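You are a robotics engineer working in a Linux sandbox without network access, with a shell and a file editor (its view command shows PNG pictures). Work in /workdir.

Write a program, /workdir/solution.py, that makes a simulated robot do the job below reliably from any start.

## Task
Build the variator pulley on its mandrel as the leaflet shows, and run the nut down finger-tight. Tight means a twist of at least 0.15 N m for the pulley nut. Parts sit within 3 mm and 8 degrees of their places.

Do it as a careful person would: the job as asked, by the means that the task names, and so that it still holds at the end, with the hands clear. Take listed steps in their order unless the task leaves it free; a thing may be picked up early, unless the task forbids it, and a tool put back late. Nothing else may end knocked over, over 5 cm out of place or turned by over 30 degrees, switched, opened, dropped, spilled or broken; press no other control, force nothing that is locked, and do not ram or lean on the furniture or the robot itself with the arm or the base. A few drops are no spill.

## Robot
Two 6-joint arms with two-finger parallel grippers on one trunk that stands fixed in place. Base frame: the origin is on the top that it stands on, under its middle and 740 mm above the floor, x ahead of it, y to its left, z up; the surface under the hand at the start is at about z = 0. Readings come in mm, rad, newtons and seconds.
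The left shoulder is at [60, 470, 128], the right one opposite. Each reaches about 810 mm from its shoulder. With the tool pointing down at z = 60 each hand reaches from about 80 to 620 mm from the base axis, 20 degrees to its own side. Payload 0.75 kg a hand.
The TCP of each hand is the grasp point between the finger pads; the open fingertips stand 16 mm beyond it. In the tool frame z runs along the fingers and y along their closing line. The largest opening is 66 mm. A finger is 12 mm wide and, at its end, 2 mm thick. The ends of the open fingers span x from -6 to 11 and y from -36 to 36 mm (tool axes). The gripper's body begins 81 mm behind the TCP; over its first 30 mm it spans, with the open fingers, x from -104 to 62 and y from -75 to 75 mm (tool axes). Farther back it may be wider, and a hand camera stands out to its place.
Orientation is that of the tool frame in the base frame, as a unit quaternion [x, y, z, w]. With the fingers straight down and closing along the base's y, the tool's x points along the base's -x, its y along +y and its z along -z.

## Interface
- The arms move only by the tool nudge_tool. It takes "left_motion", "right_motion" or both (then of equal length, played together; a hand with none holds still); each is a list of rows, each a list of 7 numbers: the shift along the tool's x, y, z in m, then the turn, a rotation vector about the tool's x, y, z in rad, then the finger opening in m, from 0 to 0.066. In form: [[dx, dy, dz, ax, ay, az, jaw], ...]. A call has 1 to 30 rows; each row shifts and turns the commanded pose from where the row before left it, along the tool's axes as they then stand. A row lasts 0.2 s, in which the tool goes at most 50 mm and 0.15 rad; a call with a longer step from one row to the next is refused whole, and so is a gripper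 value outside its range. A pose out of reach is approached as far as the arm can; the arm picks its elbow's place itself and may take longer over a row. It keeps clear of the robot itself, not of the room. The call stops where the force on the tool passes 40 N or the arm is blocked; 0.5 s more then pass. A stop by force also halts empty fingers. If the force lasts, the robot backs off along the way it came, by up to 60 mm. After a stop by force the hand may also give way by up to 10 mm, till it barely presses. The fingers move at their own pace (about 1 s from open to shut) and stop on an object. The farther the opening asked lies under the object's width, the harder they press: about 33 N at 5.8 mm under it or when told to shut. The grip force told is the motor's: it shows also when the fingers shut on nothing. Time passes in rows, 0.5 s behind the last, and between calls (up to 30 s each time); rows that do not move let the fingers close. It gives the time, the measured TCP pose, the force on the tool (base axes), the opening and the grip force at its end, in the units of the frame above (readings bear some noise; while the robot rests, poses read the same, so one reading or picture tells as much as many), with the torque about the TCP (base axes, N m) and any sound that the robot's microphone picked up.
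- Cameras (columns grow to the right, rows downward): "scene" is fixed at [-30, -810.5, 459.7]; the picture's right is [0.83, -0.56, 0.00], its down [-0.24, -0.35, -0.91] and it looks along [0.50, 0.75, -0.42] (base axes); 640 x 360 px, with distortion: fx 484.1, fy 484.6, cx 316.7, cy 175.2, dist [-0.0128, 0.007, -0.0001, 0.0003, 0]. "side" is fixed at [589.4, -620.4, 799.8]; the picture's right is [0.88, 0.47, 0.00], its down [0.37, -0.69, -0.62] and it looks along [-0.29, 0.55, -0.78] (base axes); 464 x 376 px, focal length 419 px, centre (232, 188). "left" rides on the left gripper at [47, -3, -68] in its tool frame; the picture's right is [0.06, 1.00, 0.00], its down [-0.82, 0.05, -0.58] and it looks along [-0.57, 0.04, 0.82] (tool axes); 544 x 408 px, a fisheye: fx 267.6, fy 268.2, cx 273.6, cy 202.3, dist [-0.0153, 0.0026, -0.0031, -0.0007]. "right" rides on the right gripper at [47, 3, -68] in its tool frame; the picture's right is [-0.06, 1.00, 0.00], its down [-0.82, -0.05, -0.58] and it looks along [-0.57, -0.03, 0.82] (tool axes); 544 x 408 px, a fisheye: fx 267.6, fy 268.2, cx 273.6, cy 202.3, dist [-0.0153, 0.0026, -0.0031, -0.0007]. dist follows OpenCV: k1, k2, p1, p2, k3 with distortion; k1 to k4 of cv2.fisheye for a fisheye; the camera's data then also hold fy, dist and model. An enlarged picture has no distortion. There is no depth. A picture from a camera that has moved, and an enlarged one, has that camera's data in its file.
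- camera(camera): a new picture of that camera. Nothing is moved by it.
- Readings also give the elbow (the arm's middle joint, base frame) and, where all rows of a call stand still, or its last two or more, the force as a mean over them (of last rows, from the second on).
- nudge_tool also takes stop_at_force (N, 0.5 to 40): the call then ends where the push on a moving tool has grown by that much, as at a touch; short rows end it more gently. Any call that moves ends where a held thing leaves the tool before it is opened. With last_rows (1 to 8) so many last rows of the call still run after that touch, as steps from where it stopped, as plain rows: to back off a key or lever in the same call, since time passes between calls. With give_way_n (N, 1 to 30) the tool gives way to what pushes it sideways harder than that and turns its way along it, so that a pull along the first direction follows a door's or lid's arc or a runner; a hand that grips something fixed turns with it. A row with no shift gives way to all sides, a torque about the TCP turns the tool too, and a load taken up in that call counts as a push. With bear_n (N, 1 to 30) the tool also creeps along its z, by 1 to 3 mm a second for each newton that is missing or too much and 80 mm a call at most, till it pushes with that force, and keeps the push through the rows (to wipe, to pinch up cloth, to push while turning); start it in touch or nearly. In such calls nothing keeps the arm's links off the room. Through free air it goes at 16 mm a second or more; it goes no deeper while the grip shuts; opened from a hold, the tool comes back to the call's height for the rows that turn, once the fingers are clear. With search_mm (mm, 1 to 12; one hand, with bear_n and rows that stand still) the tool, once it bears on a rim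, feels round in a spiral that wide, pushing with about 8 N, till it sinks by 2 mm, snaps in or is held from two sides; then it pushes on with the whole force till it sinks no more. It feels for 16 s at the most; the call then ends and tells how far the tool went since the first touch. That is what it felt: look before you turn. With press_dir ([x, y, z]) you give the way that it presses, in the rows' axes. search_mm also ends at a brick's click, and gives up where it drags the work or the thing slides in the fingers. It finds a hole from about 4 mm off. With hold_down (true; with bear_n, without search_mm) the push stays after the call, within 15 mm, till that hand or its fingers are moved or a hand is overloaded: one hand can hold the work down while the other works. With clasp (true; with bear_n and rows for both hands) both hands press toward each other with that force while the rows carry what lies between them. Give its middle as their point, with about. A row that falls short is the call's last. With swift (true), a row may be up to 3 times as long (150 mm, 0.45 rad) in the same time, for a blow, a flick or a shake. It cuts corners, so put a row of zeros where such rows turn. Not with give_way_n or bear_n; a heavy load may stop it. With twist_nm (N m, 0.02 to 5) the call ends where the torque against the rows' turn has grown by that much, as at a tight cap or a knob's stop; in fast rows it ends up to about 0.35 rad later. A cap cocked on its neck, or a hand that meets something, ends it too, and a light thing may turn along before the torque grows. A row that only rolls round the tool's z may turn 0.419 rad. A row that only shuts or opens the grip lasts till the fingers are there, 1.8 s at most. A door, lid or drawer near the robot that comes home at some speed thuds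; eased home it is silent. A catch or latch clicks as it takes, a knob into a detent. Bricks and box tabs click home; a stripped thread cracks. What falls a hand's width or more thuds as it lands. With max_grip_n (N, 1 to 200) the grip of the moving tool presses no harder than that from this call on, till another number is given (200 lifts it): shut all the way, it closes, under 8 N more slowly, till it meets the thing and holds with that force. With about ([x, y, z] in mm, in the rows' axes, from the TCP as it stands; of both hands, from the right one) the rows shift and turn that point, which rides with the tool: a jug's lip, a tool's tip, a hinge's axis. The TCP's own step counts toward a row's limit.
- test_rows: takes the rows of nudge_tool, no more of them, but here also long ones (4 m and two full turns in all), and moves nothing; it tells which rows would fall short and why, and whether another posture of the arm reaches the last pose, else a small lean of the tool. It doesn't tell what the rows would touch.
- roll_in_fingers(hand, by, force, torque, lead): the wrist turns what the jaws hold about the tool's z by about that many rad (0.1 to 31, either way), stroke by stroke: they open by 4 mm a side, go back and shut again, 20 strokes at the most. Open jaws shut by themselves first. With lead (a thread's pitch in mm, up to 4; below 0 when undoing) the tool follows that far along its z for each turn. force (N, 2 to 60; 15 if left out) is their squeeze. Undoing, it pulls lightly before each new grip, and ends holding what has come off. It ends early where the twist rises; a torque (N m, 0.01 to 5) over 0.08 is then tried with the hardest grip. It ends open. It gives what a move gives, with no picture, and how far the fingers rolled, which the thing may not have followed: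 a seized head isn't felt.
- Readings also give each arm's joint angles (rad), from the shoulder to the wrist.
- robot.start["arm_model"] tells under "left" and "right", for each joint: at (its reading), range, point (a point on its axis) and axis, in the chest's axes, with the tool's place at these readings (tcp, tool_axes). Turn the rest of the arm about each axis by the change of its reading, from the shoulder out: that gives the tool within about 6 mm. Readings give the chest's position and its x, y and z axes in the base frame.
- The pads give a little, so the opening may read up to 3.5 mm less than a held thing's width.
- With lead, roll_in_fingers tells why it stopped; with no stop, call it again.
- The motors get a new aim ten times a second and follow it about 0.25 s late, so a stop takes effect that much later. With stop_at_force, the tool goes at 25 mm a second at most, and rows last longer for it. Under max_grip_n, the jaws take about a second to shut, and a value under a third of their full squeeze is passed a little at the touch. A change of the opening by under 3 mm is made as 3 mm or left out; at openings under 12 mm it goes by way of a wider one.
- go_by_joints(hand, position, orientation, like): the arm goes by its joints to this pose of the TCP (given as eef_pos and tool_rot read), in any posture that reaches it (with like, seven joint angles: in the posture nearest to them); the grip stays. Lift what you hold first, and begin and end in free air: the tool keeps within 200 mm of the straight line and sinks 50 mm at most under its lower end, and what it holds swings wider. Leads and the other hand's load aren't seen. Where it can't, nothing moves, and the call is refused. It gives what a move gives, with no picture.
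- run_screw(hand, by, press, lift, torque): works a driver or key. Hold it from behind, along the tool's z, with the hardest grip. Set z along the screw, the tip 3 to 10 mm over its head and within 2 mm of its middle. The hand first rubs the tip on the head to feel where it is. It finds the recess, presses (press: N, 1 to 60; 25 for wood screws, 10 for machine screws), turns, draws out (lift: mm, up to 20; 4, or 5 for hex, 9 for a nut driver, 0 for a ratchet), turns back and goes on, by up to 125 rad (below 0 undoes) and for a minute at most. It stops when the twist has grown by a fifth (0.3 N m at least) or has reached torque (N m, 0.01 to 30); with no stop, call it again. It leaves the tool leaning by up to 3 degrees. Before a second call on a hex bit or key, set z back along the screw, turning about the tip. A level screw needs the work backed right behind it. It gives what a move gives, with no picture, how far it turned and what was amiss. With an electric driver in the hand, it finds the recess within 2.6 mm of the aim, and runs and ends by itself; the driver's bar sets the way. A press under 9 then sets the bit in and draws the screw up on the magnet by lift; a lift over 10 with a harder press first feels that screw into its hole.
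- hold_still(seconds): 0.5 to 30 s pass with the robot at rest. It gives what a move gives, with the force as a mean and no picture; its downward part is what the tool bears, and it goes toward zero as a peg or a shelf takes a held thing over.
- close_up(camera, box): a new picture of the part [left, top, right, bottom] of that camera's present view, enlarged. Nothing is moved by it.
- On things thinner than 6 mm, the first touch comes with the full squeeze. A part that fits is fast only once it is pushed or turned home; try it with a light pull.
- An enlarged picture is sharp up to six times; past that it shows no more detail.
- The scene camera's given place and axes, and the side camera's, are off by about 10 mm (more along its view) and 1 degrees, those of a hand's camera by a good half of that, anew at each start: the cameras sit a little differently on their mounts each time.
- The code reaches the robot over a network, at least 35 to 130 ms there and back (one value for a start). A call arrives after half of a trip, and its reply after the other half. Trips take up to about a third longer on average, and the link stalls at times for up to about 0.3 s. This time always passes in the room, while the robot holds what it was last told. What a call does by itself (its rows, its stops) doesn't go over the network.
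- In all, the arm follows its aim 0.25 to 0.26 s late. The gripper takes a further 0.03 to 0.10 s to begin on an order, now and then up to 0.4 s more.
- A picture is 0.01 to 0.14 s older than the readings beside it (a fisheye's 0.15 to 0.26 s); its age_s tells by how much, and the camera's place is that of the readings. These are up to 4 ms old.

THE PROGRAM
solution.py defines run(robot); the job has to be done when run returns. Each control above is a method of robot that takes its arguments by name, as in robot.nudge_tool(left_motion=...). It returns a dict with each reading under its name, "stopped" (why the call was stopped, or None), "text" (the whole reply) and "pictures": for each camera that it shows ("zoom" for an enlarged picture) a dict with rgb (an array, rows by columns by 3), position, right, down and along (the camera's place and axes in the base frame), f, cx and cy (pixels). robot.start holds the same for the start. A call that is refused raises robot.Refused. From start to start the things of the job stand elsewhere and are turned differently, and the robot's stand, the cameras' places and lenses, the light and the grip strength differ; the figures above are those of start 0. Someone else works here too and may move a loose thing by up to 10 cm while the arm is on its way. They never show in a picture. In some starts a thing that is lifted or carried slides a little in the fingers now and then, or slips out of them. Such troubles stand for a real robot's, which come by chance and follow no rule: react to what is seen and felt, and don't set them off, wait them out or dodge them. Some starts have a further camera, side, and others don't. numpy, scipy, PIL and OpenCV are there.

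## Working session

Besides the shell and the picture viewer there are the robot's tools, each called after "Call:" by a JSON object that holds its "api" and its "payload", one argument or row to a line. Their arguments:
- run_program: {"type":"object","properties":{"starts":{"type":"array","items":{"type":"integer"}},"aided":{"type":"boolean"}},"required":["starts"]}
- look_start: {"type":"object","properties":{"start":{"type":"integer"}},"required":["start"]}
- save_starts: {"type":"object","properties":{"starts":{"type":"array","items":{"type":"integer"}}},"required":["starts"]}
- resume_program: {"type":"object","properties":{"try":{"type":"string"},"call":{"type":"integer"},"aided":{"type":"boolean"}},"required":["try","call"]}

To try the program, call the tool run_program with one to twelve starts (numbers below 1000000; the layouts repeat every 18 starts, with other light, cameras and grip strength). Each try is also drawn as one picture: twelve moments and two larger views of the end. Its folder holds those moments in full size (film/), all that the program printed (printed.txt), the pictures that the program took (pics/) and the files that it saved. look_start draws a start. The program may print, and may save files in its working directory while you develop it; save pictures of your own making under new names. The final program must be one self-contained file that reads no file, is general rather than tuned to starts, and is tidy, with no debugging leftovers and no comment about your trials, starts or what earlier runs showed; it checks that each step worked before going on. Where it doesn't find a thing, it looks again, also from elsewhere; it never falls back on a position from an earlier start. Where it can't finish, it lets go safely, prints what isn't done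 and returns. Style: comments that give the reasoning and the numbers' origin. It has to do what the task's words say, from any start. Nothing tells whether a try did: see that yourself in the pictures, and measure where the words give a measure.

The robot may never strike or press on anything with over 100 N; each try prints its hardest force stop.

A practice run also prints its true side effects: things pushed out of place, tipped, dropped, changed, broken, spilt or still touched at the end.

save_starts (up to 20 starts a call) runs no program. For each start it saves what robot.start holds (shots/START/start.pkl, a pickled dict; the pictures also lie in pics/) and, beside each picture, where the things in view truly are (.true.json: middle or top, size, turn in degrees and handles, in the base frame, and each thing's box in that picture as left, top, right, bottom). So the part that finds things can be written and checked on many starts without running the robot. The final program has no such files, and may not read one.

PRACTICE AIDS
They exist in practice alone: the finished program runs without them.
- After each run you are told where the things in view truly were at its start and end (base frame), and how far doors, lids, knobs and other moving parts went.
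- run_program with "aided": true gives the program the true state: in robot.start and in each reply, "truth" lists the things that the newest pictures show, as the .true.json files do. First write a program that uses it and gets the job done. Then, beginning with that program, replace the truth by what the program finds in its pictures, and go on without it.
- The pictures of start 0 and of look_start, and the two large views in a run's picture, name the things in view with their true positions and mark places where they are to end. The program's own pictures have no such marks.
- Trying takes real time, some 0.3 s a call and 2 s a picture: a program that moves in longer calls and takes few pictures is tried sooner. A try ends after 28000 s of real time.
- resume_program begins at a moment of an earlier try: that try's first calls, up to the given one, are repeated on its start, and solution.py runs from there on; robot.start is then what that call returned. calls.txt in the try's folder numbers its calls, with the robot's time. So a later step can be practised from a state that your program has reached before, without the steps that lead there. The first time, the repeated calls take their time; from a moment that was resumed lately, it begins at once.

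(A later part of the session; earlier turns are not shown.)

```bash
cd /workdir && cat src/f_room.py src/g_hand.py src/h_calibrate.py
```

```text
# --------------------------------------------------------------------------
# What stands where, and where a hand fits between it.
# --------------------------------------------------------------------------

CORNER, EXTENT = np.array([-250, -700]), (1100, 1400)    # the mapped piece of table, one cell a mm
TIGHT, ROOMY, PASSING = 1, 4, 14    # mm round the fingers: least, liked, and on the move
BODY_MARGIN = 10                    # more beside the gripper's body, whose shape is known less well; half of it below


class Setback(Exception):
    """A step didn't work, but another look or another way may."""


class Part:
    def __init__(self, kind, placement):
        self.kind, self.pose = kind, placement
        self.seat = self.in_frame = None        # once it is built in: where, and its pose in the stack's frame

    @property
    def middle(self):
        return apply(self.pose, self.kind.middle)

    @property
    def triangles(self):
        return apply(self.pose, self.kind.shape.triangles)


def triangles_of(parts):
    return np.concatenate([NOTHING] + [part.triangles for part in parts])


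def box_points(low, high, step):
    """Points over the surface of a box."""
    axes = [np.linspace(a, b, math.ceil((b - a) / step) + 1) for a, b in zip(low, high)]
    points = np.array(list(itertools.product(*axes)))
    return points[np.any((points == low) | (points == high), axis=1)]


# The gripper's rail, its motor housing, the camera and the wrist, in the tool's frame.
BODY = np.vstack([box_points((-35, -75, -130), (35, 75, -81), 25), box_points((-108, -30, -150), (-55, 30, -88), 25),
                  box_points((35, -18, -110), (62, 18, -62), 25), box_points((-50, -50, -250), (50, 50, -130), 34)])


@functools.cache
def finger_points(opening):
    points = []
    for side, back in itertools.product((-1, 1), (0, 3, 6, 10, 15, 21, 28, 38, 50, 65, 80)):
        ring = finger_ring(opening, side, back)
        points.append(Shape().outline(ring, 2.5 + back / 5).points)
        points.append(ring)
    return np.vstack(points)


def stand_triangles(chains):
    """The robot's own feet: a pole that leans back, and a plate with a turret under each arm."""
    shape = Shape().lathe([(46, 0), (46, 42), (0, 42)]).lathe([(28, 42), (28, 600), (0, 600)])
    shape.box((-250, -24, 0), (0, 24, 600))
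    for chain in chains:
        foot = Shape().lathe([(122, 0), (122, 20), (0, 20)]).lathe([(72, 20), (72, 170), (0, 170)])
        shape.add(foot.box((-230, -60, 0), (0, 60, 70)), pose(chain.shoulder * (1, 1, 0)))
    return shape.triangles


class Heights:
    """How high things reach over each spot. What is clear at one height is clear above it too."""

    def __init__(self, ground, triangles):
        painted = np.zeros(EXTENT, np.float32)
        tops = triangles[..., 2].max(axis=1)
        corners = np.int32(np.round((triangles[..., :2] - CORNER)[..., ::-1] * 16))
        for i in np.argsort(tops):
            cv2.fillConvexPoly(painted, corners[i], float(tops[i]), shift=4)
        self.maps = {0: np.maximum(painted, ground)}

    def under(self, points, margin=0):
        if margin not in self.maps:
            corner = round(0.55 * margin - 0.1)       # a square and a diamond make an octagon
            square = cv2.dilate(self.maps[0], np.ones((2 * (margin - corner) + 1,) * 2))
            self.maps[margin] = cv2.dilate(square, cv2.getStructuringElement(cv2.MORPH_CROSS, (3, 3)), iterations=corner)
        cells = np.clip(np.int32(points[..., :2] - CORNER + 0.5), 0, np.subtract(EXTENT, 1))
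        return self.maps[margin][cells[..., 0], cells[..., 1]]

    def overlap(self, tools, points, margin):
        """For each of a stack of poses, how much it has to rise for points that ride on it to keep their distance."""
        placed = np.float32(points) @ np.float32(tools[:, :3, :3]).swapaxes(1, 2) + np.float32(tools[:, None, :3, 3])
        return np.max(self.under(placed, margin) + margin - 1 - placed[..., 2], axis=1)

    def hand_overlap(self, tools, opening, margin, leeway=0):
        return np.maximum(self.overlap(tools, finger_points(round(opening)), margin),
                          self.overlap(tools, BODY, max(margin, ROOMY) + BODY_MARGIN) - BODY_MARGIN / 2 - leeway)


class Room:
    def __init__(self, chains):
        self.stand = stand_triangles(chains)
        self.ground = np.zeros(EXTENT, np.float32)     # the trays, the mandrel's base and the walls
        self.mandrel = self.leaflet = None
        self.parts = []

    def add_tray(self, placement):
        """The bar's ends stand out under a washer that lies on it. They count as higher, so that they aren't gripped."""
        shape = Shape().add(TRAY.shape, np.eye(4))
        for side in (-1, 1):
            shape.box((side * 13, BAR_Y - 5, 0), (side * 21, BAR_Y + 5, 26))
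        self.ground = Heights(self.ground, apply(placement, shape.triangles)).maps[0]

    def things(self, without=None):
        return [thing for thing in [self.mandrel, self.leaflet] + self.parts if thing and thing is not without]

    def heights(self, without=None):
        return Heights(self.ground, np.concatenate([self.stand, triangles_of(self.things(without))]))

    def ground_at(self, point):
        return float(self.ground[tuple(np.clip(np.int32(point[:2] - CORNER), 0, np.subtract(EXTENT, 1)))])

    def built(self, kind=None):
        return [part for part in self.parts if part.seat and kind in (None, part.kind)]

    def loose(self, kind):
        return [part for part in self.parts if not part.seat and part.kind is kind]


# --------------------------------------------------------------------------
# A hand: an arm with its fingers and its camera.
# --------------------------------------------------------------------------

DOWN = np.diag([-1.0, 1, -1])      # fingers straight down, the camera on the robot's side
SIGHT = unit((-0.22, 0, 1))        # in the tool: the middle of what the camera sees past the fingers
TOUCH = 8       # N; on the way down, the joints' friction reads as up to 5.5
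LOOK_TURNS = np.array([spin(Z, way) @ spin(Y, lean * DEG) @ spin(Z, roll - way) @ DOWN
                       for lean, ways in ((0, 1), (15, 8), (30, 12), (45, 12))
                       for way in np.arange(ways) * 2 * math.pi / ways for roll in np.arange(12) * 30 * DEG])


def fit_held(view, kind, tips, expected):
    """One picture can take a near edge for a far one, so a part counts as moved only if that fits clearly better."""
    firm = fit_edges([Sight(view, kind.shape)], expected, [0.6, 0.6, 0.6, 1.5, 1.5, 1.5], tips, reaches=(12, 8, 5, 3, 2))
    rolls = (0, -8, 8, -16, 16, -24, 24) if kind in (FACE, PLATE) else (0,)
    guesses = [turned(tips[:3, 1] * a * DEG, tips[:3, 3]) @ expected @ turned(Z * roll * DEG)
               for a in (0, -8, 8, -16, 16, -26, 26) for roll in rolls]
    moved = best_fits(view, kind, guesses, [6, 1.5, 6, 3, 6, 5], 7, frame=tips)[0]
    say('   firm %.2f %.0f  moved %.2f %.0f' % (*firm[1:], *moved[1:]))  # DBG
    return moved if moved.support > 1.1 * firm.support + 4 else firm


class Hand(Arm):
    def __init__(self, robot, side):
        start = robot.start
        tool = pose(start[f'{side}_eef_pos'], Rotation.from_quat(start[f'{side}_tool_rot']).as_matrix())
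        self.mount = inv(tool) @ stated_pose(start['pictures'][side])
        self.lens = Lens(start['pictures'][side])
        self.table = np.zeros(3)        # its tints in this camera; the charts tell them
        self.load = self.hold = self.grip = None       # the part in the fingers, its pose in the tool, the grip's number
        self.failures = []      # tool poses at which something went wrong
        self.room = self.other = None
        self.parked = False
        super().__init__(robot, side)

    @property
    def camera(self):
        return self.tool @ self.mount

    def look(self, point=None, radius=None):
        """A picture of all that the camera sees, or an enlarged one of a ball round a point."""
        if point is None:
            picture = self.robot.camera(camera=self.side)['pictures'][self.side]
        else:
            ball = apply(inv(self.camera), point) + radius * np.vstack([np.eye(3), -np.eye(3)])
            pixels = self.lens.pixels(ball)
            low, high = pixels.min(axis=0), pixels.max(axis=0)
            # Boxes under a sixth of the picture show no more, and wide ones come out too stretched.
            half = np.clip(np.max(high - low) / 2, 46, 150)
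            middle = np.clip((low + high) / 2, half, self.lens.size - half)
            box = np.int32(np.round(np.r_[middle - half, middle + half])).tolist()
            picture = self.robot.close_up(camera=self.side, box=box)['pictures']['zoom']
        view = View(picture, self.camera, self.table)
        view.blockers = apply(self.tool, fingers_shape(self.read('grip_width')).triangles)
        return view

    def set_fingers(self, opening):
        self.opening = opening
        self.send([self.aim] * 3)
        return self.read('grip_width')

    def find_fingers(self):
        """Learn how the camera sits on its mount from how the fingers look in it."""
        sights = []
        for opening in (20, 44):
            shape = fingers_shape(self.set_fingers(opening))
            view = self.look(apply(self.tool, (0, 0, 5)), 40)
            view.camera, view.blockers = self.mount, NOTHING
            sights.append(Sight(view, shape))
        self.opening = FULL_OPENING
        depth = unit(TIP[:3, 3] - view.eye)
        slid = sorted((view.slide(shape, pose(depth * d), 14) for d in range(-12, 13, 2)), key=lambda s: -s[0])
        fit = max((fit_edges(sights, start, [8, 8, 8, 1, 1, 1], expected=np.eye(4), reaches=(12, 8, 5, 3, 2))
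                   for _, start in slid[:4]), key=lambda fit: fit.match)
        if fit.match > 0.5:
            self.mount = inv(fit.pose) @ self.mount
        return fit.match

    def upward(self, q, height):
        """The path straight up from some angles till the TCP is that high, or as far as the joints allow."""
        tool = self.chain.forward(q)
        rise = max(height - tool[2, 3], 0)
        path = (self.chain.reaching(raised(tool, h)) for h in np.linspace(0, rise, math.ceil(rise / 20) + 1)[1:])
        return [q, *itertools.takewhile(self.chain.allows, path)]

    def across(self, start, end):
        """The path by joints between two sets of angles, in steps that fit a row."""
        shift = norm(self.chain.forward(end)[:3, 3] - self.chain.forward(start)[:3, 3])
        return list(np.linspace(start, end, math.ceil(max(shift / 30, np.abs(end - start).max() / 0.11, 1)) + 1))

    def passes(self, path, heights, margin):
        """Whether hand and load keep that far aside of everything, or well above it."""
        tools = raised(np.array([self.chain.forward(q) for q in path]), margin - PASSING)
        if self.load and heights.overlap(tools, apply(self.hold, self.load.kind.corners), margin).max() > 0:
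            return False
        return heights.hand_overlap(tools, max(self.opening, self.read('grip_width')), margin).max() <= 0

    def way(self, start, goal, heights):
        """Three legs from some angles to others: up, across as low as is clear, and down. None if there are none."""
        for margin, height in itertools.product((PASSING, ROOMY), range(0, 340, 15)):
            up, down = self.upward(start, height), self.upward(goal, height)[::-1]
            middle = self.across(up[-1], down[0])
            if self.chain.allows(np.array(middle[1:]), 0.3).all() and self.passes(middle, heights, margin):
                return [up[1:], middle[1:], down[1:]]
        return None

    @property
    def parking(self):
        """In front of the arm's own shoulder, out of the other hand's way."""
        return pose(self.chain.shoulder * (1, 1, 0) + (240, 0, 270), DOWN)

    def park(self):
        self.route(self.parking)
        self.parked = True

    def travel(self, tool):
        if not self.other.parked:
            self.other.park()
        self.parked = False
        self.route(tool)

    def route(self, tool):
        goal, heights = self.chain.reaching(tool), self.room.heights(self.load)
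        legs = self.way(self.q, goal, heights)
        if not legs:
            by = self.chain.reaching(self.parking)
            there, onward = self.way(self.q, by, heights), self.way(by, goal, heights)
            if not (there and onward):
                raise Setback('there is no clear way')
            legs = there + onward
        legs = [leg for leg in legs if leg]
        for leg in legs:
            self.drive(leg, rest=2 * (leg is legs[-1]), learn=leg is legs[-1])
            if norm(self.tool[:3, 3] - self.chain.forward(leg[-1])[:3, 3]) > 15:
                raise Setback(f'the {self.side} hand fell short')

    def drive(self, path, **options):
        if not self.follow(path, **options):
            raise Setback(f"the {self.side} hand was stopped: {self.reply['stopped'] or 'out of reach'}")

    def move(self, tool):
        """Go straight to a pose close by."""
        start, step = self.tool, difference(tool, self.tool)
        count = math.ceil(max(norm(step[:3]) / 12, norm(step[3:]) / 0.06, 1))
        self.drive([self.chain.reaching(displaced(start, step * (i + 1) / count)) for i in range(count)], rest=1)

    def height_over(self, tool):
        return self.tool[2, 3] - tool[2, 3]

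    def creep(self, tool, tolerance):
        """Come down to just above a pose in ever shorter steps, each of which mends the last one's error."""
        for attempt in range(3):
            if attempt:
                self.move(raised(tool, 10))
            for _ in range(8):
                height, aside = self.height_over(tool), norm((self.tool - tool)[:2, 3])
                say('   creep %.1f %.2f' % (height, aside))  # DBG
                if height < 1.2 or (height < 4 and aside < tolerance):
                    break
                self.move(raised(tool, max(0.5 * height - 1, 0)))
                if self.read('contact_force')[2] > TOUCH + 2:
                    raise Setback('something is in the way')
            if aside < 1.6 * tolerance:
                return

    def sink(self, tool, beyond):
        """Go down to a pose, and a little beyond, without feedback, so that what is met can guide the hand.

        The arm gives by 1 mm for 1.5 N. A step that falls short under a greater force than its
        friction has met something. Tells how high over the pose it ends.
        """
        aim = height = self.height_over(tool)
        last = None
        while height > 1 - beyond and height - aim < 12:
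            step = np.clip(aim + beyond, 1.5, 5)
            aim -= step
            q = self.chain.reaching(raised(tool, aim))
            self.drive([q], learn=False, start=last)
            last, before, height = q, height, self.height_over(tool)
            say('   sink %.1f' % aim, (self.tool - tool)[:3, 3], self.read('contact_force'))  # DBG
            if before - height < 0.6 * step and self.read('contact_force')[2] > TOUCH - 2 * (aim < 0.1 - beyond):
                break
        return height

    def wiggle(self, tool, shifts):
        """Rub about under a light push, so that a part that stands on an edge finds its opening."""
        middle = raised(tool, self.height_over(tool) - 3)
        self.drive([self.chain.reaching(pose(shift) @ middle) for shift in [*shifts, np.zeros(3)]], learn=False)
        say('   wiggle', (self.tool - tool)[:3, 3], self.read('contact_force'))  # DBG

    def holds(self, width, wider=0):
        """Whether the fingers stand as they would on something that wide; the pads give by up to 3.5 mm."""
        return -5 < self.read('grip_width') - width < 1.5 + wider

    def inspect_load(self):
        """See how the part lies in the fingers: as it was taken, or slid along them, tipped or rolled between them."""
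        kind, tips, expected = self.load.kind, self.tool @ pose(TIP[:3, 3]), self.tool @ self.hold
        view = self.look(apply(expected, kind.middle), kind.radius + 8)
        dump_hold(view, self, kind, tips, expected)  # DBG
        fit = fit_held(view, kind, tips, expected)
        hold = inv(self.tool) @ kind.equivalent(fit.pose, expected)
        say('  hold', round(fit.match, 2), round(fit.support), difference(hold, self.hold) / [1, 1, 1, DEG, DEG, DEG], self.read('grip_width'))  # DBG
        keep('hold', view, [(kind.shape, fit.pose)])  # DBG
        if fit.match > 0.5:
            self.hold = hold
        return fit.match > 0.5

    def would_see(self, tool, points):
        """The share of some points that the camera would see from a pose, past the fingers and their load."""
        camera = tool @ self.mount
        hiding = np.concatenate([fingers_shape(self.read('grip_width')).triangles, apply(self.hold, self.load.kind.shape.triangles)])
        rays = points - camera[:3, 3]
        free = first_hit(camera[:3, 3], unit(rays), apply(tool, hiding)) > np.linalg.norm(rays, axis=1)
        return np.mean(free & self.lens.shows(self.lens.pixels(apply(inv(camera), points)), 12))

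    def viewpoints(self, point, distance, without=None):
        """Poses from which the camera sees a point from so far, and how awkward each is."""
        sights = LOOK_TURNS @ SIGHT
        tools = pose(point - distance * sights - LOOK_TURNS @ self.mount[:3, 3], LOOK_TURNS)
        heights = self.room.heights(without)
        line = self.mount[:3, 3] + np.arange(0, distance - 45, 6)[:, None] * SIGHT
        free = np.maximum(heights.hand_overlap(tools, FULL_OPENING, 2 * PASSING), heights.overlap(tools, line, ROOMY)) <= 0
        return tools, np.where(free, self.chain.strain(tools), np.inf), sights


# --------------------------------------------------------------------------
# The joints read a few degrees off. Pictures of the mandrel from several
# postures tell by how much, and at the same time where the mandrel stands.
# --------------------------------------------------------------------------

OFFSET_SPREAD = np.array([1.0, 0.6, 0.6, 2.5, 2.5, 2.5]) * DEG
MOUNT_SPREAD = np.array([0.7, 0.7, 0.7, 0.3 * DEG, 0.3 * DEG, 0.3 * DEG])     # left after find_fingers
SIGHTING_SPREAD = np.array([0.6, 0.6, 0.6, 0.2 * DEG, 0.2 * DEG, 0.2 * DEG])


class Calibration:
    def __init__(self, hands, mandrel):
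        self.hands, self.mandrel = hands, mandrel
        self.mounts = [hand.mount for hand in hands]
        self.sightings = []      # (hand's number, its joint readings, the mandrel's middle in its camera)

    def solve(self):
        def misfits(x):
            joints, mounts = x[3:].reshape(2, -1, 6)
            middle = upright((x[0], x[1], self.mandrel.kind.middle[2]), x[2])
            seen = [difference(self.hands[i].chain.forward(angles + joints[i])
                               @ displaced(self.mounts[i], mounts[i]) @ there, middle) / SIGHTING_SPREAD
                    for i, angles, there in self.sightings]
            return np.r_[np.ravel(seen), np.ravel(joints / OFFSET_SPREAD), np.ravel(mounts / MOUNT_SPREAD)]

        start = np.r_[self.mandrel.pose[:2, 3], heading(self.mandrel.pose[:, 0]), np.zeros(24)]
        x = least_squares(misfits, start, loss='soft_l1', x_scale='jac').x
        self.mandrel.pose = upright((x[0], x[1], 0), x[2])
        for hand, mount, joints, step in zip(self.hands, self.mounts, *x[3:].reshape(2, -1, 6)):
            hand.chain.offsets, hand.mount = joints, displaced(mount, step)
        return misfits(x)

    def sight(self, hand, first):
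        mandrel = self.mandrel
        view = hand.look(mandrel.middle - Z * 20, 140 if first else 95)
        depth = unit(mandrel.middle - view.eye)
        guesses = [pose(depth * d) @ mandrel.pose @ turned(Z * yaw * DEG)
                   for d in ((-24, -16, -8, 0, 8, 16, 24) if first else (-8, 0, 8)) for yaw in (-6, -3, 0, 3, 6)]
        fit = best_fits(view, MANDREL, guesses, [40, 40, 40, 4, 4, 4], 65 if first else 25)[0]
        fit = fit_edges([Sight(view, MANDREL.shape)], fit.pose, [30, 30, 30, 4, 4, 4])
        say('sight', hand.side, round(fit.match, 2), difference(fit.pose, mandrel.pose) / [1, 1, 1, DEG, DEG, DEG])  # DBG
        if fit.match < 0.6:
            return False
        self.sightings.append((self.hands.index(hand), hand.angles,
                               inv(view.camera) @ fit.pose @ pose(mandrel.kind.middle)))
        self.solve()
        return True

    def run(self, hand, wanted=5):
        """Look from postures that are easy and unlike each other."""
        tried, good = [], 0
        while good < wanted and len(tried) < 3 * wanted:
            tools, strain, _ = hand.viewpoints(self.mandrel.middle - Z * 20, 225 if good else 270, self.mandrel)
            for earlier in tried:
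                alike = np.sum(tools[:, :3, :3] * earlier, axis=(1, 2))
                strain = strain + 3 * np.exp(2 * (alike - 3))
            tried.append(tools[strain.argmin(), :3, :3])
            with contextlib.suppress(Setback):
                hand.travel(tools[strain.argmin()])
                good += self.sight(hand, first=not good)
        return good >= 3
```

```bash
cd /workdir && cat src/i_chart.py src/j_lookout.py
```

```text
# --------------------------------------------------------------------------
# Wide pictures laid flat on the table, to see roughly where things are.
# --------------------------------------------------------------------------

CELL, CHART_Z = 2, 10.0    # mm; the plane is at half a small part's height
CELLS = np.stack(np.meshgrid(*(c + np.arange(0, e, CELL) for c, e in zip(CORNER, EXTENT)), CHART_Z, indexing='ij'),
                 axis=-1)[:, :, 0]
UNSEEN, TABLE, WOOD, BLUE, RED, BRASS, GREY, WHITE = range(8)
Blob = collections.namedtuple('Blob', 'place size colour doubt')


def disc(radius):
    return cv2.getStructuringElement(cv2.MORPH_ELLIPSE, (2 * round(radius / CELL) + 1,) * 2)


def paint(polygons):
    """The cells under polygons given in the base frame."""
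    mask = np.zeros(CELLS.shape[:2], np.uint8)
    for corners in np.int32(np.round((polygons[..., :2] - CORNER)[..., ::-1] * 16 / CELL)):
        cv2.fillConvexPoly(mask, corners, 1, shift=4)
    return mask


class Chart:
    def __init__(self, hand):
        if hand.read('grip_width') < FULL_OPENING - 3:
            hand.set_fingers(FULL_OPENING)
        self.hand, self.angles, self.view = hand, hand.angles, hand.look()
        self.lay_flat()

    def lay_flat(self):
        """Sort each cell by its colour. The greenest third of the picture is taken to be the table."""
        hand, view = self.hand, self.view
        tool = hand.chain.forward(self.angles + hand.chain.offsets)
        view.camera = tool @ hand.mount
        view.blockers = apply(tool, fingers_shape(FULL_OPENING).triangles)
        pixels = view.pixels(CELLS)
        fingers = np.zeros(view.rgb.shape[:2], np.uint8)
        for side in (-1, 1):    # each finger hides its outline and the picture's corner below it
            outline = view.pixels(apply(tool, np.vstack([finger_ring(FULL_OPENING, side, b) for b in range(0, 71, 10)])))
            outline = np.vstack([outline, view.lens.size * (0.5 + side / 2, 1), view.lens.size * (0.5 + side / 4, 1)])
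            cv2.fillConvexPoly(fingers, cv2.convexHull(np.int32(outline)), 1)
        self.steepness = -unit(CELLS - view.eye)[..., 2]
        seen = view.lens.shows(pixels) & (self.steepness > 0.5) & (lookup(cv2.dilate(fingers, np.ones((15, 15))), pixels) == 0)
        tints = view.tints(pixels)[seen]
        view.table = view.table + np.median(tints[tints[:, 0] <= np.percentile(tints[:, 0], 35)], axis=0)
        pale, warm, bright = np.moveaxis(view.tints(pixels), -1, 0)
        # Stains on the table are pale by up to 0.07, bare metal and paper by 0.15 to 0.2.
        self.colours = np.select([~seen, (pale > 0.3) & (warm > 0.5), (warm > 0.35) & (pale < 0.05), warm > 0.33,
                                  (warm < -0.35) & (bright + pale + warm / 2 < 0.3), pale < 0.1, bright > 0.2],
                                 [UNSEEN, RED, BRASS, WOOD, BLUE, TABLE, WHITE], GREY)

    def covered(self, triangles):
        """The cells that these triangles stand in front of."""
        eye = self.view.eye
        drop = np.maximum(eye[2] - triangles[..., 2:], 40)
        return paint(eye + (triangles - eye) * (eye[2] - CHART_Z) / drop)

    def blobs(self, known):
        """Patches that are neither the table, a tray nor one of the known things."""
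        free = cv2.dilate(self.covered(known), disc(6)) == 0
        near_edge = cv2.dilate(np.uint8((self.colours == UNSEEN) | ~free), disc(2)) > 0
        for colour, mask in ((RED, self.colours == RED), (BRASS, self.colours == BRASS), (GREY, self.colours >= GREY)):
            mask = cv2.morphologyEx(cv2.morphologyEx(np.uint8(mask & free), cv2.MORPH_CLOSE, disc(2)), cv2.MORPH_OPEN, disc(2))
            count, labels, stats, middles = cv2.connectedComponentsWithStats(mask)
            for i in range(1, count):
                area, size = stats[i, 4] * CELL ** 2, int(stats[i, 2:4].max()) * CELL
                # From a guide seen end on to the sliding face seen aslant; stains and cracks are long and thin.
                if area > max(110, 0.25 * size ** 2) and size < 170:
                    cell = tuple(np.int32(np.round(middles[i][::-1])))
                    doubt = (1 - self.steepness[cell]) + near_edge[labels == i].any() + 2 * (area < 170)
                    yield Blob(CELLS[cell], size, colour, doubt)


def mosaic(charts, hiding=NOTHING):
    """Each cell's colour from the chart that sees it most steeply, past what hides it."""
    colours = np.array([np.where(cv2.dilate(chart.covered(hiding), disc(6)), UNSEEN, chart.colours) for chart in charts])
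    best = np.argmax(np.where(colours == UNSEEN, 0, [chart.steepness for chart in charts]), axis=0)
    return np.take_along_axis(colours, best[None], 0)[0]


def find_pattern(mask, pattern, yaws):
    """How well, and at what pose, a pattern of wanted (1) and unwanted (-1) cells fits best."""
    mask = np.float32(mask[::2, ::2])
    offsets = np.stack(np.meshgrid(*[np.arange(-66, 67) * 2 * CELL] * 2, 0, indexing='ij'), axis=-1)[:, :, 0]
    best = 0.0, None
    for yaw in yaws:
        x, y, _ = np.moveaxis(offsets @ spin(Z, yaw), -1, 0)
        weights = np.float32(pattern(x, y))
        score = cv2.filter2D(mask, -1, weights / np.sum(weights > 0), borderType=cv2.BORDER_CONSTANT)
        if score.max() > best[0]:
            best = score.max(), upright(CELLS[::2, ::2].reshape(-1, 3)[score.argmax()] * (1, 1, 0), yaw)
    return best


def base_pattern(x, y):
    """The mandrel's blue base, with the fixed face over its middle."""
    outside, radius = np.maximum(abs(x) - 64, abs(y) - 74), np.hypot(x, y)
    return 1.0 * ((outside < 0) & (radius > 56)) - (radius < 40) - ((outside > 2) & (outside < 16))


def tray_pattern(x, y):
    """The narrow tray's board, with bare table round it."""
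    outside = np.maximum(abs(x) - 25, abs(y) - 107)
    return 1.0 * (outside < 0) - ((outside > 2) & (outside < 16))


def foot_pattern(x, y):
    """The leaflet's lower margin, with bare table before it and beside it."""
    return (1.0 * ((x > 0) & (x < 24) & (abs(y) < 208)) - ((x < 0) & (x > -20) & (abs(y) < 208))
            - ((x > 0) & (x < 40) & (abs(y) > 220) & (abs(y) < 255)))


def ground_heights(colours, mandrel):
    """Heights of what parts may stand on, and of the walls round the table."""
    trays = cv2.morphologyEx(np.uint8(np.isin(colours, (WOOD, RED, BRASS))), cv2.MORPH_CLOSE, disc(8))
    ground = TRAY_Z * cv2.morphologyEx(trays, cv2.MORPH_OPEN, disc(12))
    ground = np.maximum(ground, 9.6 * paint(apply(mandrel.pose, rectangle(-65, 65, -75, 75, 0))[None]))
    table = cv2.morphologyEx(np.uint8(colours == TABLE), cv2.MORPH_OPEN, disc(16))
    inside = cv2.fillConvexPoly(np.zeros_like(table), cv2.convexHull(cv2.findNonZero(table)), 1)
    # Next to the robot the table ends in the open.
    ground[(inside == 0) & (CELLS[..., 0] > 420) | (CELLS[..., 1] > 620)] = 600
    return np.float32(np.kron(ground, np.ones((CELL, CELL))))


# --------------------------------------------------------------------------
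# Finding the things, and finding them again.
# --------------------------------------------------------------------------

# Where the hands chart the table from (x, and how far they lean back): high enough to clear the leaflet.
STATIONS = ((340, -18), (320, 0), (190, 0), (110, 22))
LEAST_COLOUR = 0.4      # share of a part that shows its colour, for all its highlights and a roller's brass ends
LARGE, SMALL = (FACE, PLATE), (BUSH, GUIDE, WASHER, NUT)


class Lookout:
    def __init__(self, hands, room):
        self.hands, self.room = hands, room

    def chart_table(self, y=220):
        charts = []
        for hand in self.hands:
            for x, lean in STATIONS:
                with contextlib.suppress(Setback):
                    hand.travel(pose((x, np.sign(hand.chain.shoulder[1]) * y, 290), spin(Y, lean * DEG) @ DOWN))
                    charts.append(Chart(hand))
            hand.table = np.median([chart.view.table for chart in charts if chart.hand is hand] or [hand.table], axis=0)
        return charts

    def survey(self):
        """Calibrate the hands, and learn where the mandrel, the leaflet, the trays and the parts are."""
        for hand in self.hands:
            hand.park()
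            hand.find_fingers()
        for y in (220, 150, 290):
            charts = self.chart_table(y)
            if charts and self.find_fixtures(charts):
                return self.sweep(charts)
        raise Setback('the mandrel was not found')

    def find_fixtures(self, charts):
        room, rough = self.room, []
        for hand in self.hands:     # until they are calibrated, the two hands' charts don't agree
            own = [chart for chart in charts if chart.hand is hand] or charts
            leaflet = self.find_leaflet(own)
            blue = mosaic(own, triangles_of([leaflet] if leaflet else [])) == BLUE
            rough.append((*find_pattern(blue, base_pattern, np.arange(-90, 90, 5) * DEG), leaflet, hand))
        score, place, room.leaflet, first = max(rough, key=lambda r: r[0])
        say('rough', [(round(float(r[0]), 2), r[1][:2, 3]) for r in rough])  # DBG
        if score < 0.15:
            return False
        room.mandrel = Part(MANDREL, place)
        room.ground = ground_heights(mosaic(charts, triangles_of(room.things())), room.mandrel)
        calibration = Calibration(self.hands, room.mandrel)
        if not (calibration.run(first) and calibration.run(first.other)):
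            return False
        for chart in charts:
            chart.lay_flat()
        room.leaflet = self.find_leaflet(charts)
        colours = mosaic(charts, triangles_of(room.things()))
        room.ground = ground_heights(colours, room.mandrel)
        self.find_tray(colours)
        return True

    def find_tray(self, colours):
        """The fingers have to fit between what stands on the narrow tray, so see which way round it lies."""
        score, place = find_pattern(np.isin(colours, (WOOD, BRASS)), tray_pattern, np.arange(-90, 90, 3) * DEG)
        sides = []
        for _ in range(3 if score > 0.5 else 0):
            with contextlib.suppress(Setback):
                view = self.visit(place[:3, 3], 220, 25, sides).look(place[:3, 3], 105)
                sides.append(unit(place[:3, 3] - view.eye))
                best, other = best_fits(view, TRAY, [place, place @ turned(Z * math.pi)], [8, 8, 2, 1, 1, 3], 10)
                say('tray', round(score, 2), best[1:], other[1:], best.pose[:3, 3] - self.room.mandrel.pose[:3, 3], heading(best.pose[:, 0]) / DEG)  # DBG
                keep('tray', view, [(TRAY.shape, best.pose)])  # DBG
                if best.match > 0.5 and best.support > other.support + 20:
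                    return self.room.add_tray(upright(best.pose[:3, 3] * (1, 1, 0), heading(best.pose[:, 0])))

    @staticmethod
    def find_leaflet(charts):
        score, place = find_pattern(mosaic(charts) == WHITE, foot_pattern, np.arange(-42, 43, 3) * DEG)
        if score < 0.4:
            return None
        fit = fit_edges([Sight(chart.view, LEAFLET.shape) for chart in charts], place, [15, 15, 1, 0.3, 0.3, 3],
                        reaches=(16, 10, 6, 4))
        return Part(LEAFLET, upright(fit.pose[:3, 3] * (1, 1, 0), heading(fit.pose[:, 0])))

    def missing(self):
        return [kind for kind in KINDS if sum(part.kind is kind for part in self.room.parts) < kind.count]

    def sweep(self, charts):
        """Look closely at what the charts show and the known things don't explain, till no part is missing."""
        room, dismissed = self.room, []
        while self.missing():
            known = np.concatenate([room.stand, triangles_of(room.things())])
            blobs = [blob for chart in charts for blob in chart.blobs(known)
                     if self.kinds_of(blob) and room.ground_at(blob.place) < 100
                     and all(norm(blob.place - other.place) > 0.4 * min(blob.size, other.size) + 4 for other in dismissed)]
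            if not blobs:
                return
            # Large parts first, since their hubs look like small ones.
            blob = min(blobs, key=lambda blob: blob.doubt - 2 * (blob.size > 80) - 0.3 * (blob.colour != GREY))
            if not self.examine(blob.place, blob.size, self.kinds_of(blob)):
                dismissed.append(blob)

    def kinds_of(self, blob):
        kinds = {RED: (ROLLER,), BRASS: (WASHER,)}.get(blob.colour, LARGE * (blob.size > 56) + SMALL * (blob.size < 80))
        return [kind for kind in kinds if kind in self.missing()]

    def visit(self, point, distance, slant, unlike=(), without=None):
        """Take the hand that does it best to where it sees a point at about that slant, from a new side."""
        options = []
        for hand in self.hands:
            tools, cost, sights = hand.viewpoints(point, distance, without)
            cost = cost + ((np.arccos(-sights[:, 2]) / DEG - slant) / 10) ** 2 + 2 * hand.parked
            cost += sum(4 * np.exp(6 * (sights @ earlier - 1)) for earlier in unlike)
            cost += 0.2 * np.nan_to_num(np.abs(hand.chain.inverse(tools) - hand.q)).max(axis=1)
            options += [(cost[i], hand, tools[i]) for i in np.argsort(cost)[:2] if cost[i] < np.inf]
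        for _, hand, tool in sorted(options, key=lambda option: option[0]):
            with contextlib.suppress(Setback):
                hand.travel(tool)
                return hand
        raise Setback('the place cannot be seen')

    def examine(self, place, size, kinds):
        """Find out which part lies at a place, and how. A close call is looked at again from another side."""
        room, sides, best = self.room, [], None
        place = place * (1, 1, 0) + Z * room.ground_at(place)
        for _ in range(3):
            try:
                hand = self.visit(place + Z * 10, 170 if size < 60 else 210, 30, sides)
            except Setback:
                break
            view = hand.look(place + Z * 10, max(size / 2, *(kind.radius for kind in kinds)) + 20)
            sides.append(unit(place - view.eye))
            found = self.identify(view, place, kinds)
            say('examine', place, size, [(kind.name, round(fit.match, 2), round(fit.support)) for fit, kind in found[:3]])  # DBG
            if not found or found[0][0].match < 0.5:
                break
            fit, kind = found[0]
            rivals = [f.support for f, k in found if k is not kind or kind.mismatch(f.pose, fit.pose)[1] > 25]
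            lead = fit.support - max(rivals, default=0)
            if fit.match > 0.6 and fit.support > 65 and (not best or lead > best[0]):
                best = lead, Part(kind, fit.pose)
                if lead > 15:
                    break
        if best:
            room.parts.append(best[1])
        return bool(best)

    def identify(self, view, place, kinds, tilt=2):
        """Fits of these kinds in all ways that they can lie near a place, the best first."""
        near = [thing for thing in self.room.things() if norm(thing.middle - place) < thing.kind.radius + 90]
        hiding, found = triangles_of(near), []
        for kind in kinds:
            taken = [thing.middle for thing in near if thing.kind is kind or thing in self.room.loose(thing.kind)]
            for up in kind.rests:
                guesses = kind.resting(up, place, 10 * DEG)
                lean = max(tilt, 8 * (kind is WASHER))      # the washer may lie on a pocket's rim
                reach = 20 + 0.3 * kind.radius
                found += [(fit, kind) for fit in best_fits(view, kind, guesses, [reach, reach, 4, lean, lean, 10], reach,
                                                           hiding, keep=3 if len(guesses) > 20 else 2)
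                          if all(norm(apply(fit.pose, kind.middle) - middle) > 8 for middle in taken)
                          and view.coloured(kind, fit.pose, hiding) > LEAST_COLOUR]
        return sorted(found, key=lambda f: -f[0].support)

    def find_on(self, view, kind, places):
        """Find a part at one of some places off the table, where it may lie aslant."""
        found = [fit for place in places for fit, _ in self.identify(view, place, [kind], tilt=12)[:1]]
        say('find_on', [(round(fit.match, 2), round(fit.support)) for fit in found])  # DBG
        best = max(found, key=lambda fit: fit.support, default=None)
        if best and best.match > 0.68 and best.support > 80:
            keep('find_on', view, [(kind.shape, best.pose)])  # DBG
            self.room.parts.append(Part(kind, best.pose))

    def search_round(self, kind, place):
        """Chart the table round a place from high above, twice if need be, to find a missing part."""
        sides = []
        for _ in range(2):
            if kind in self.missing():
                with contextlib.suppress(Setback):
                    hand = self.visit(place * (1, 1, 0), 300, 5, sides)
                    sides.append(unit(place - hand.camera[:3, 3]))
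                    self.sweep([Chart(hand)])
```

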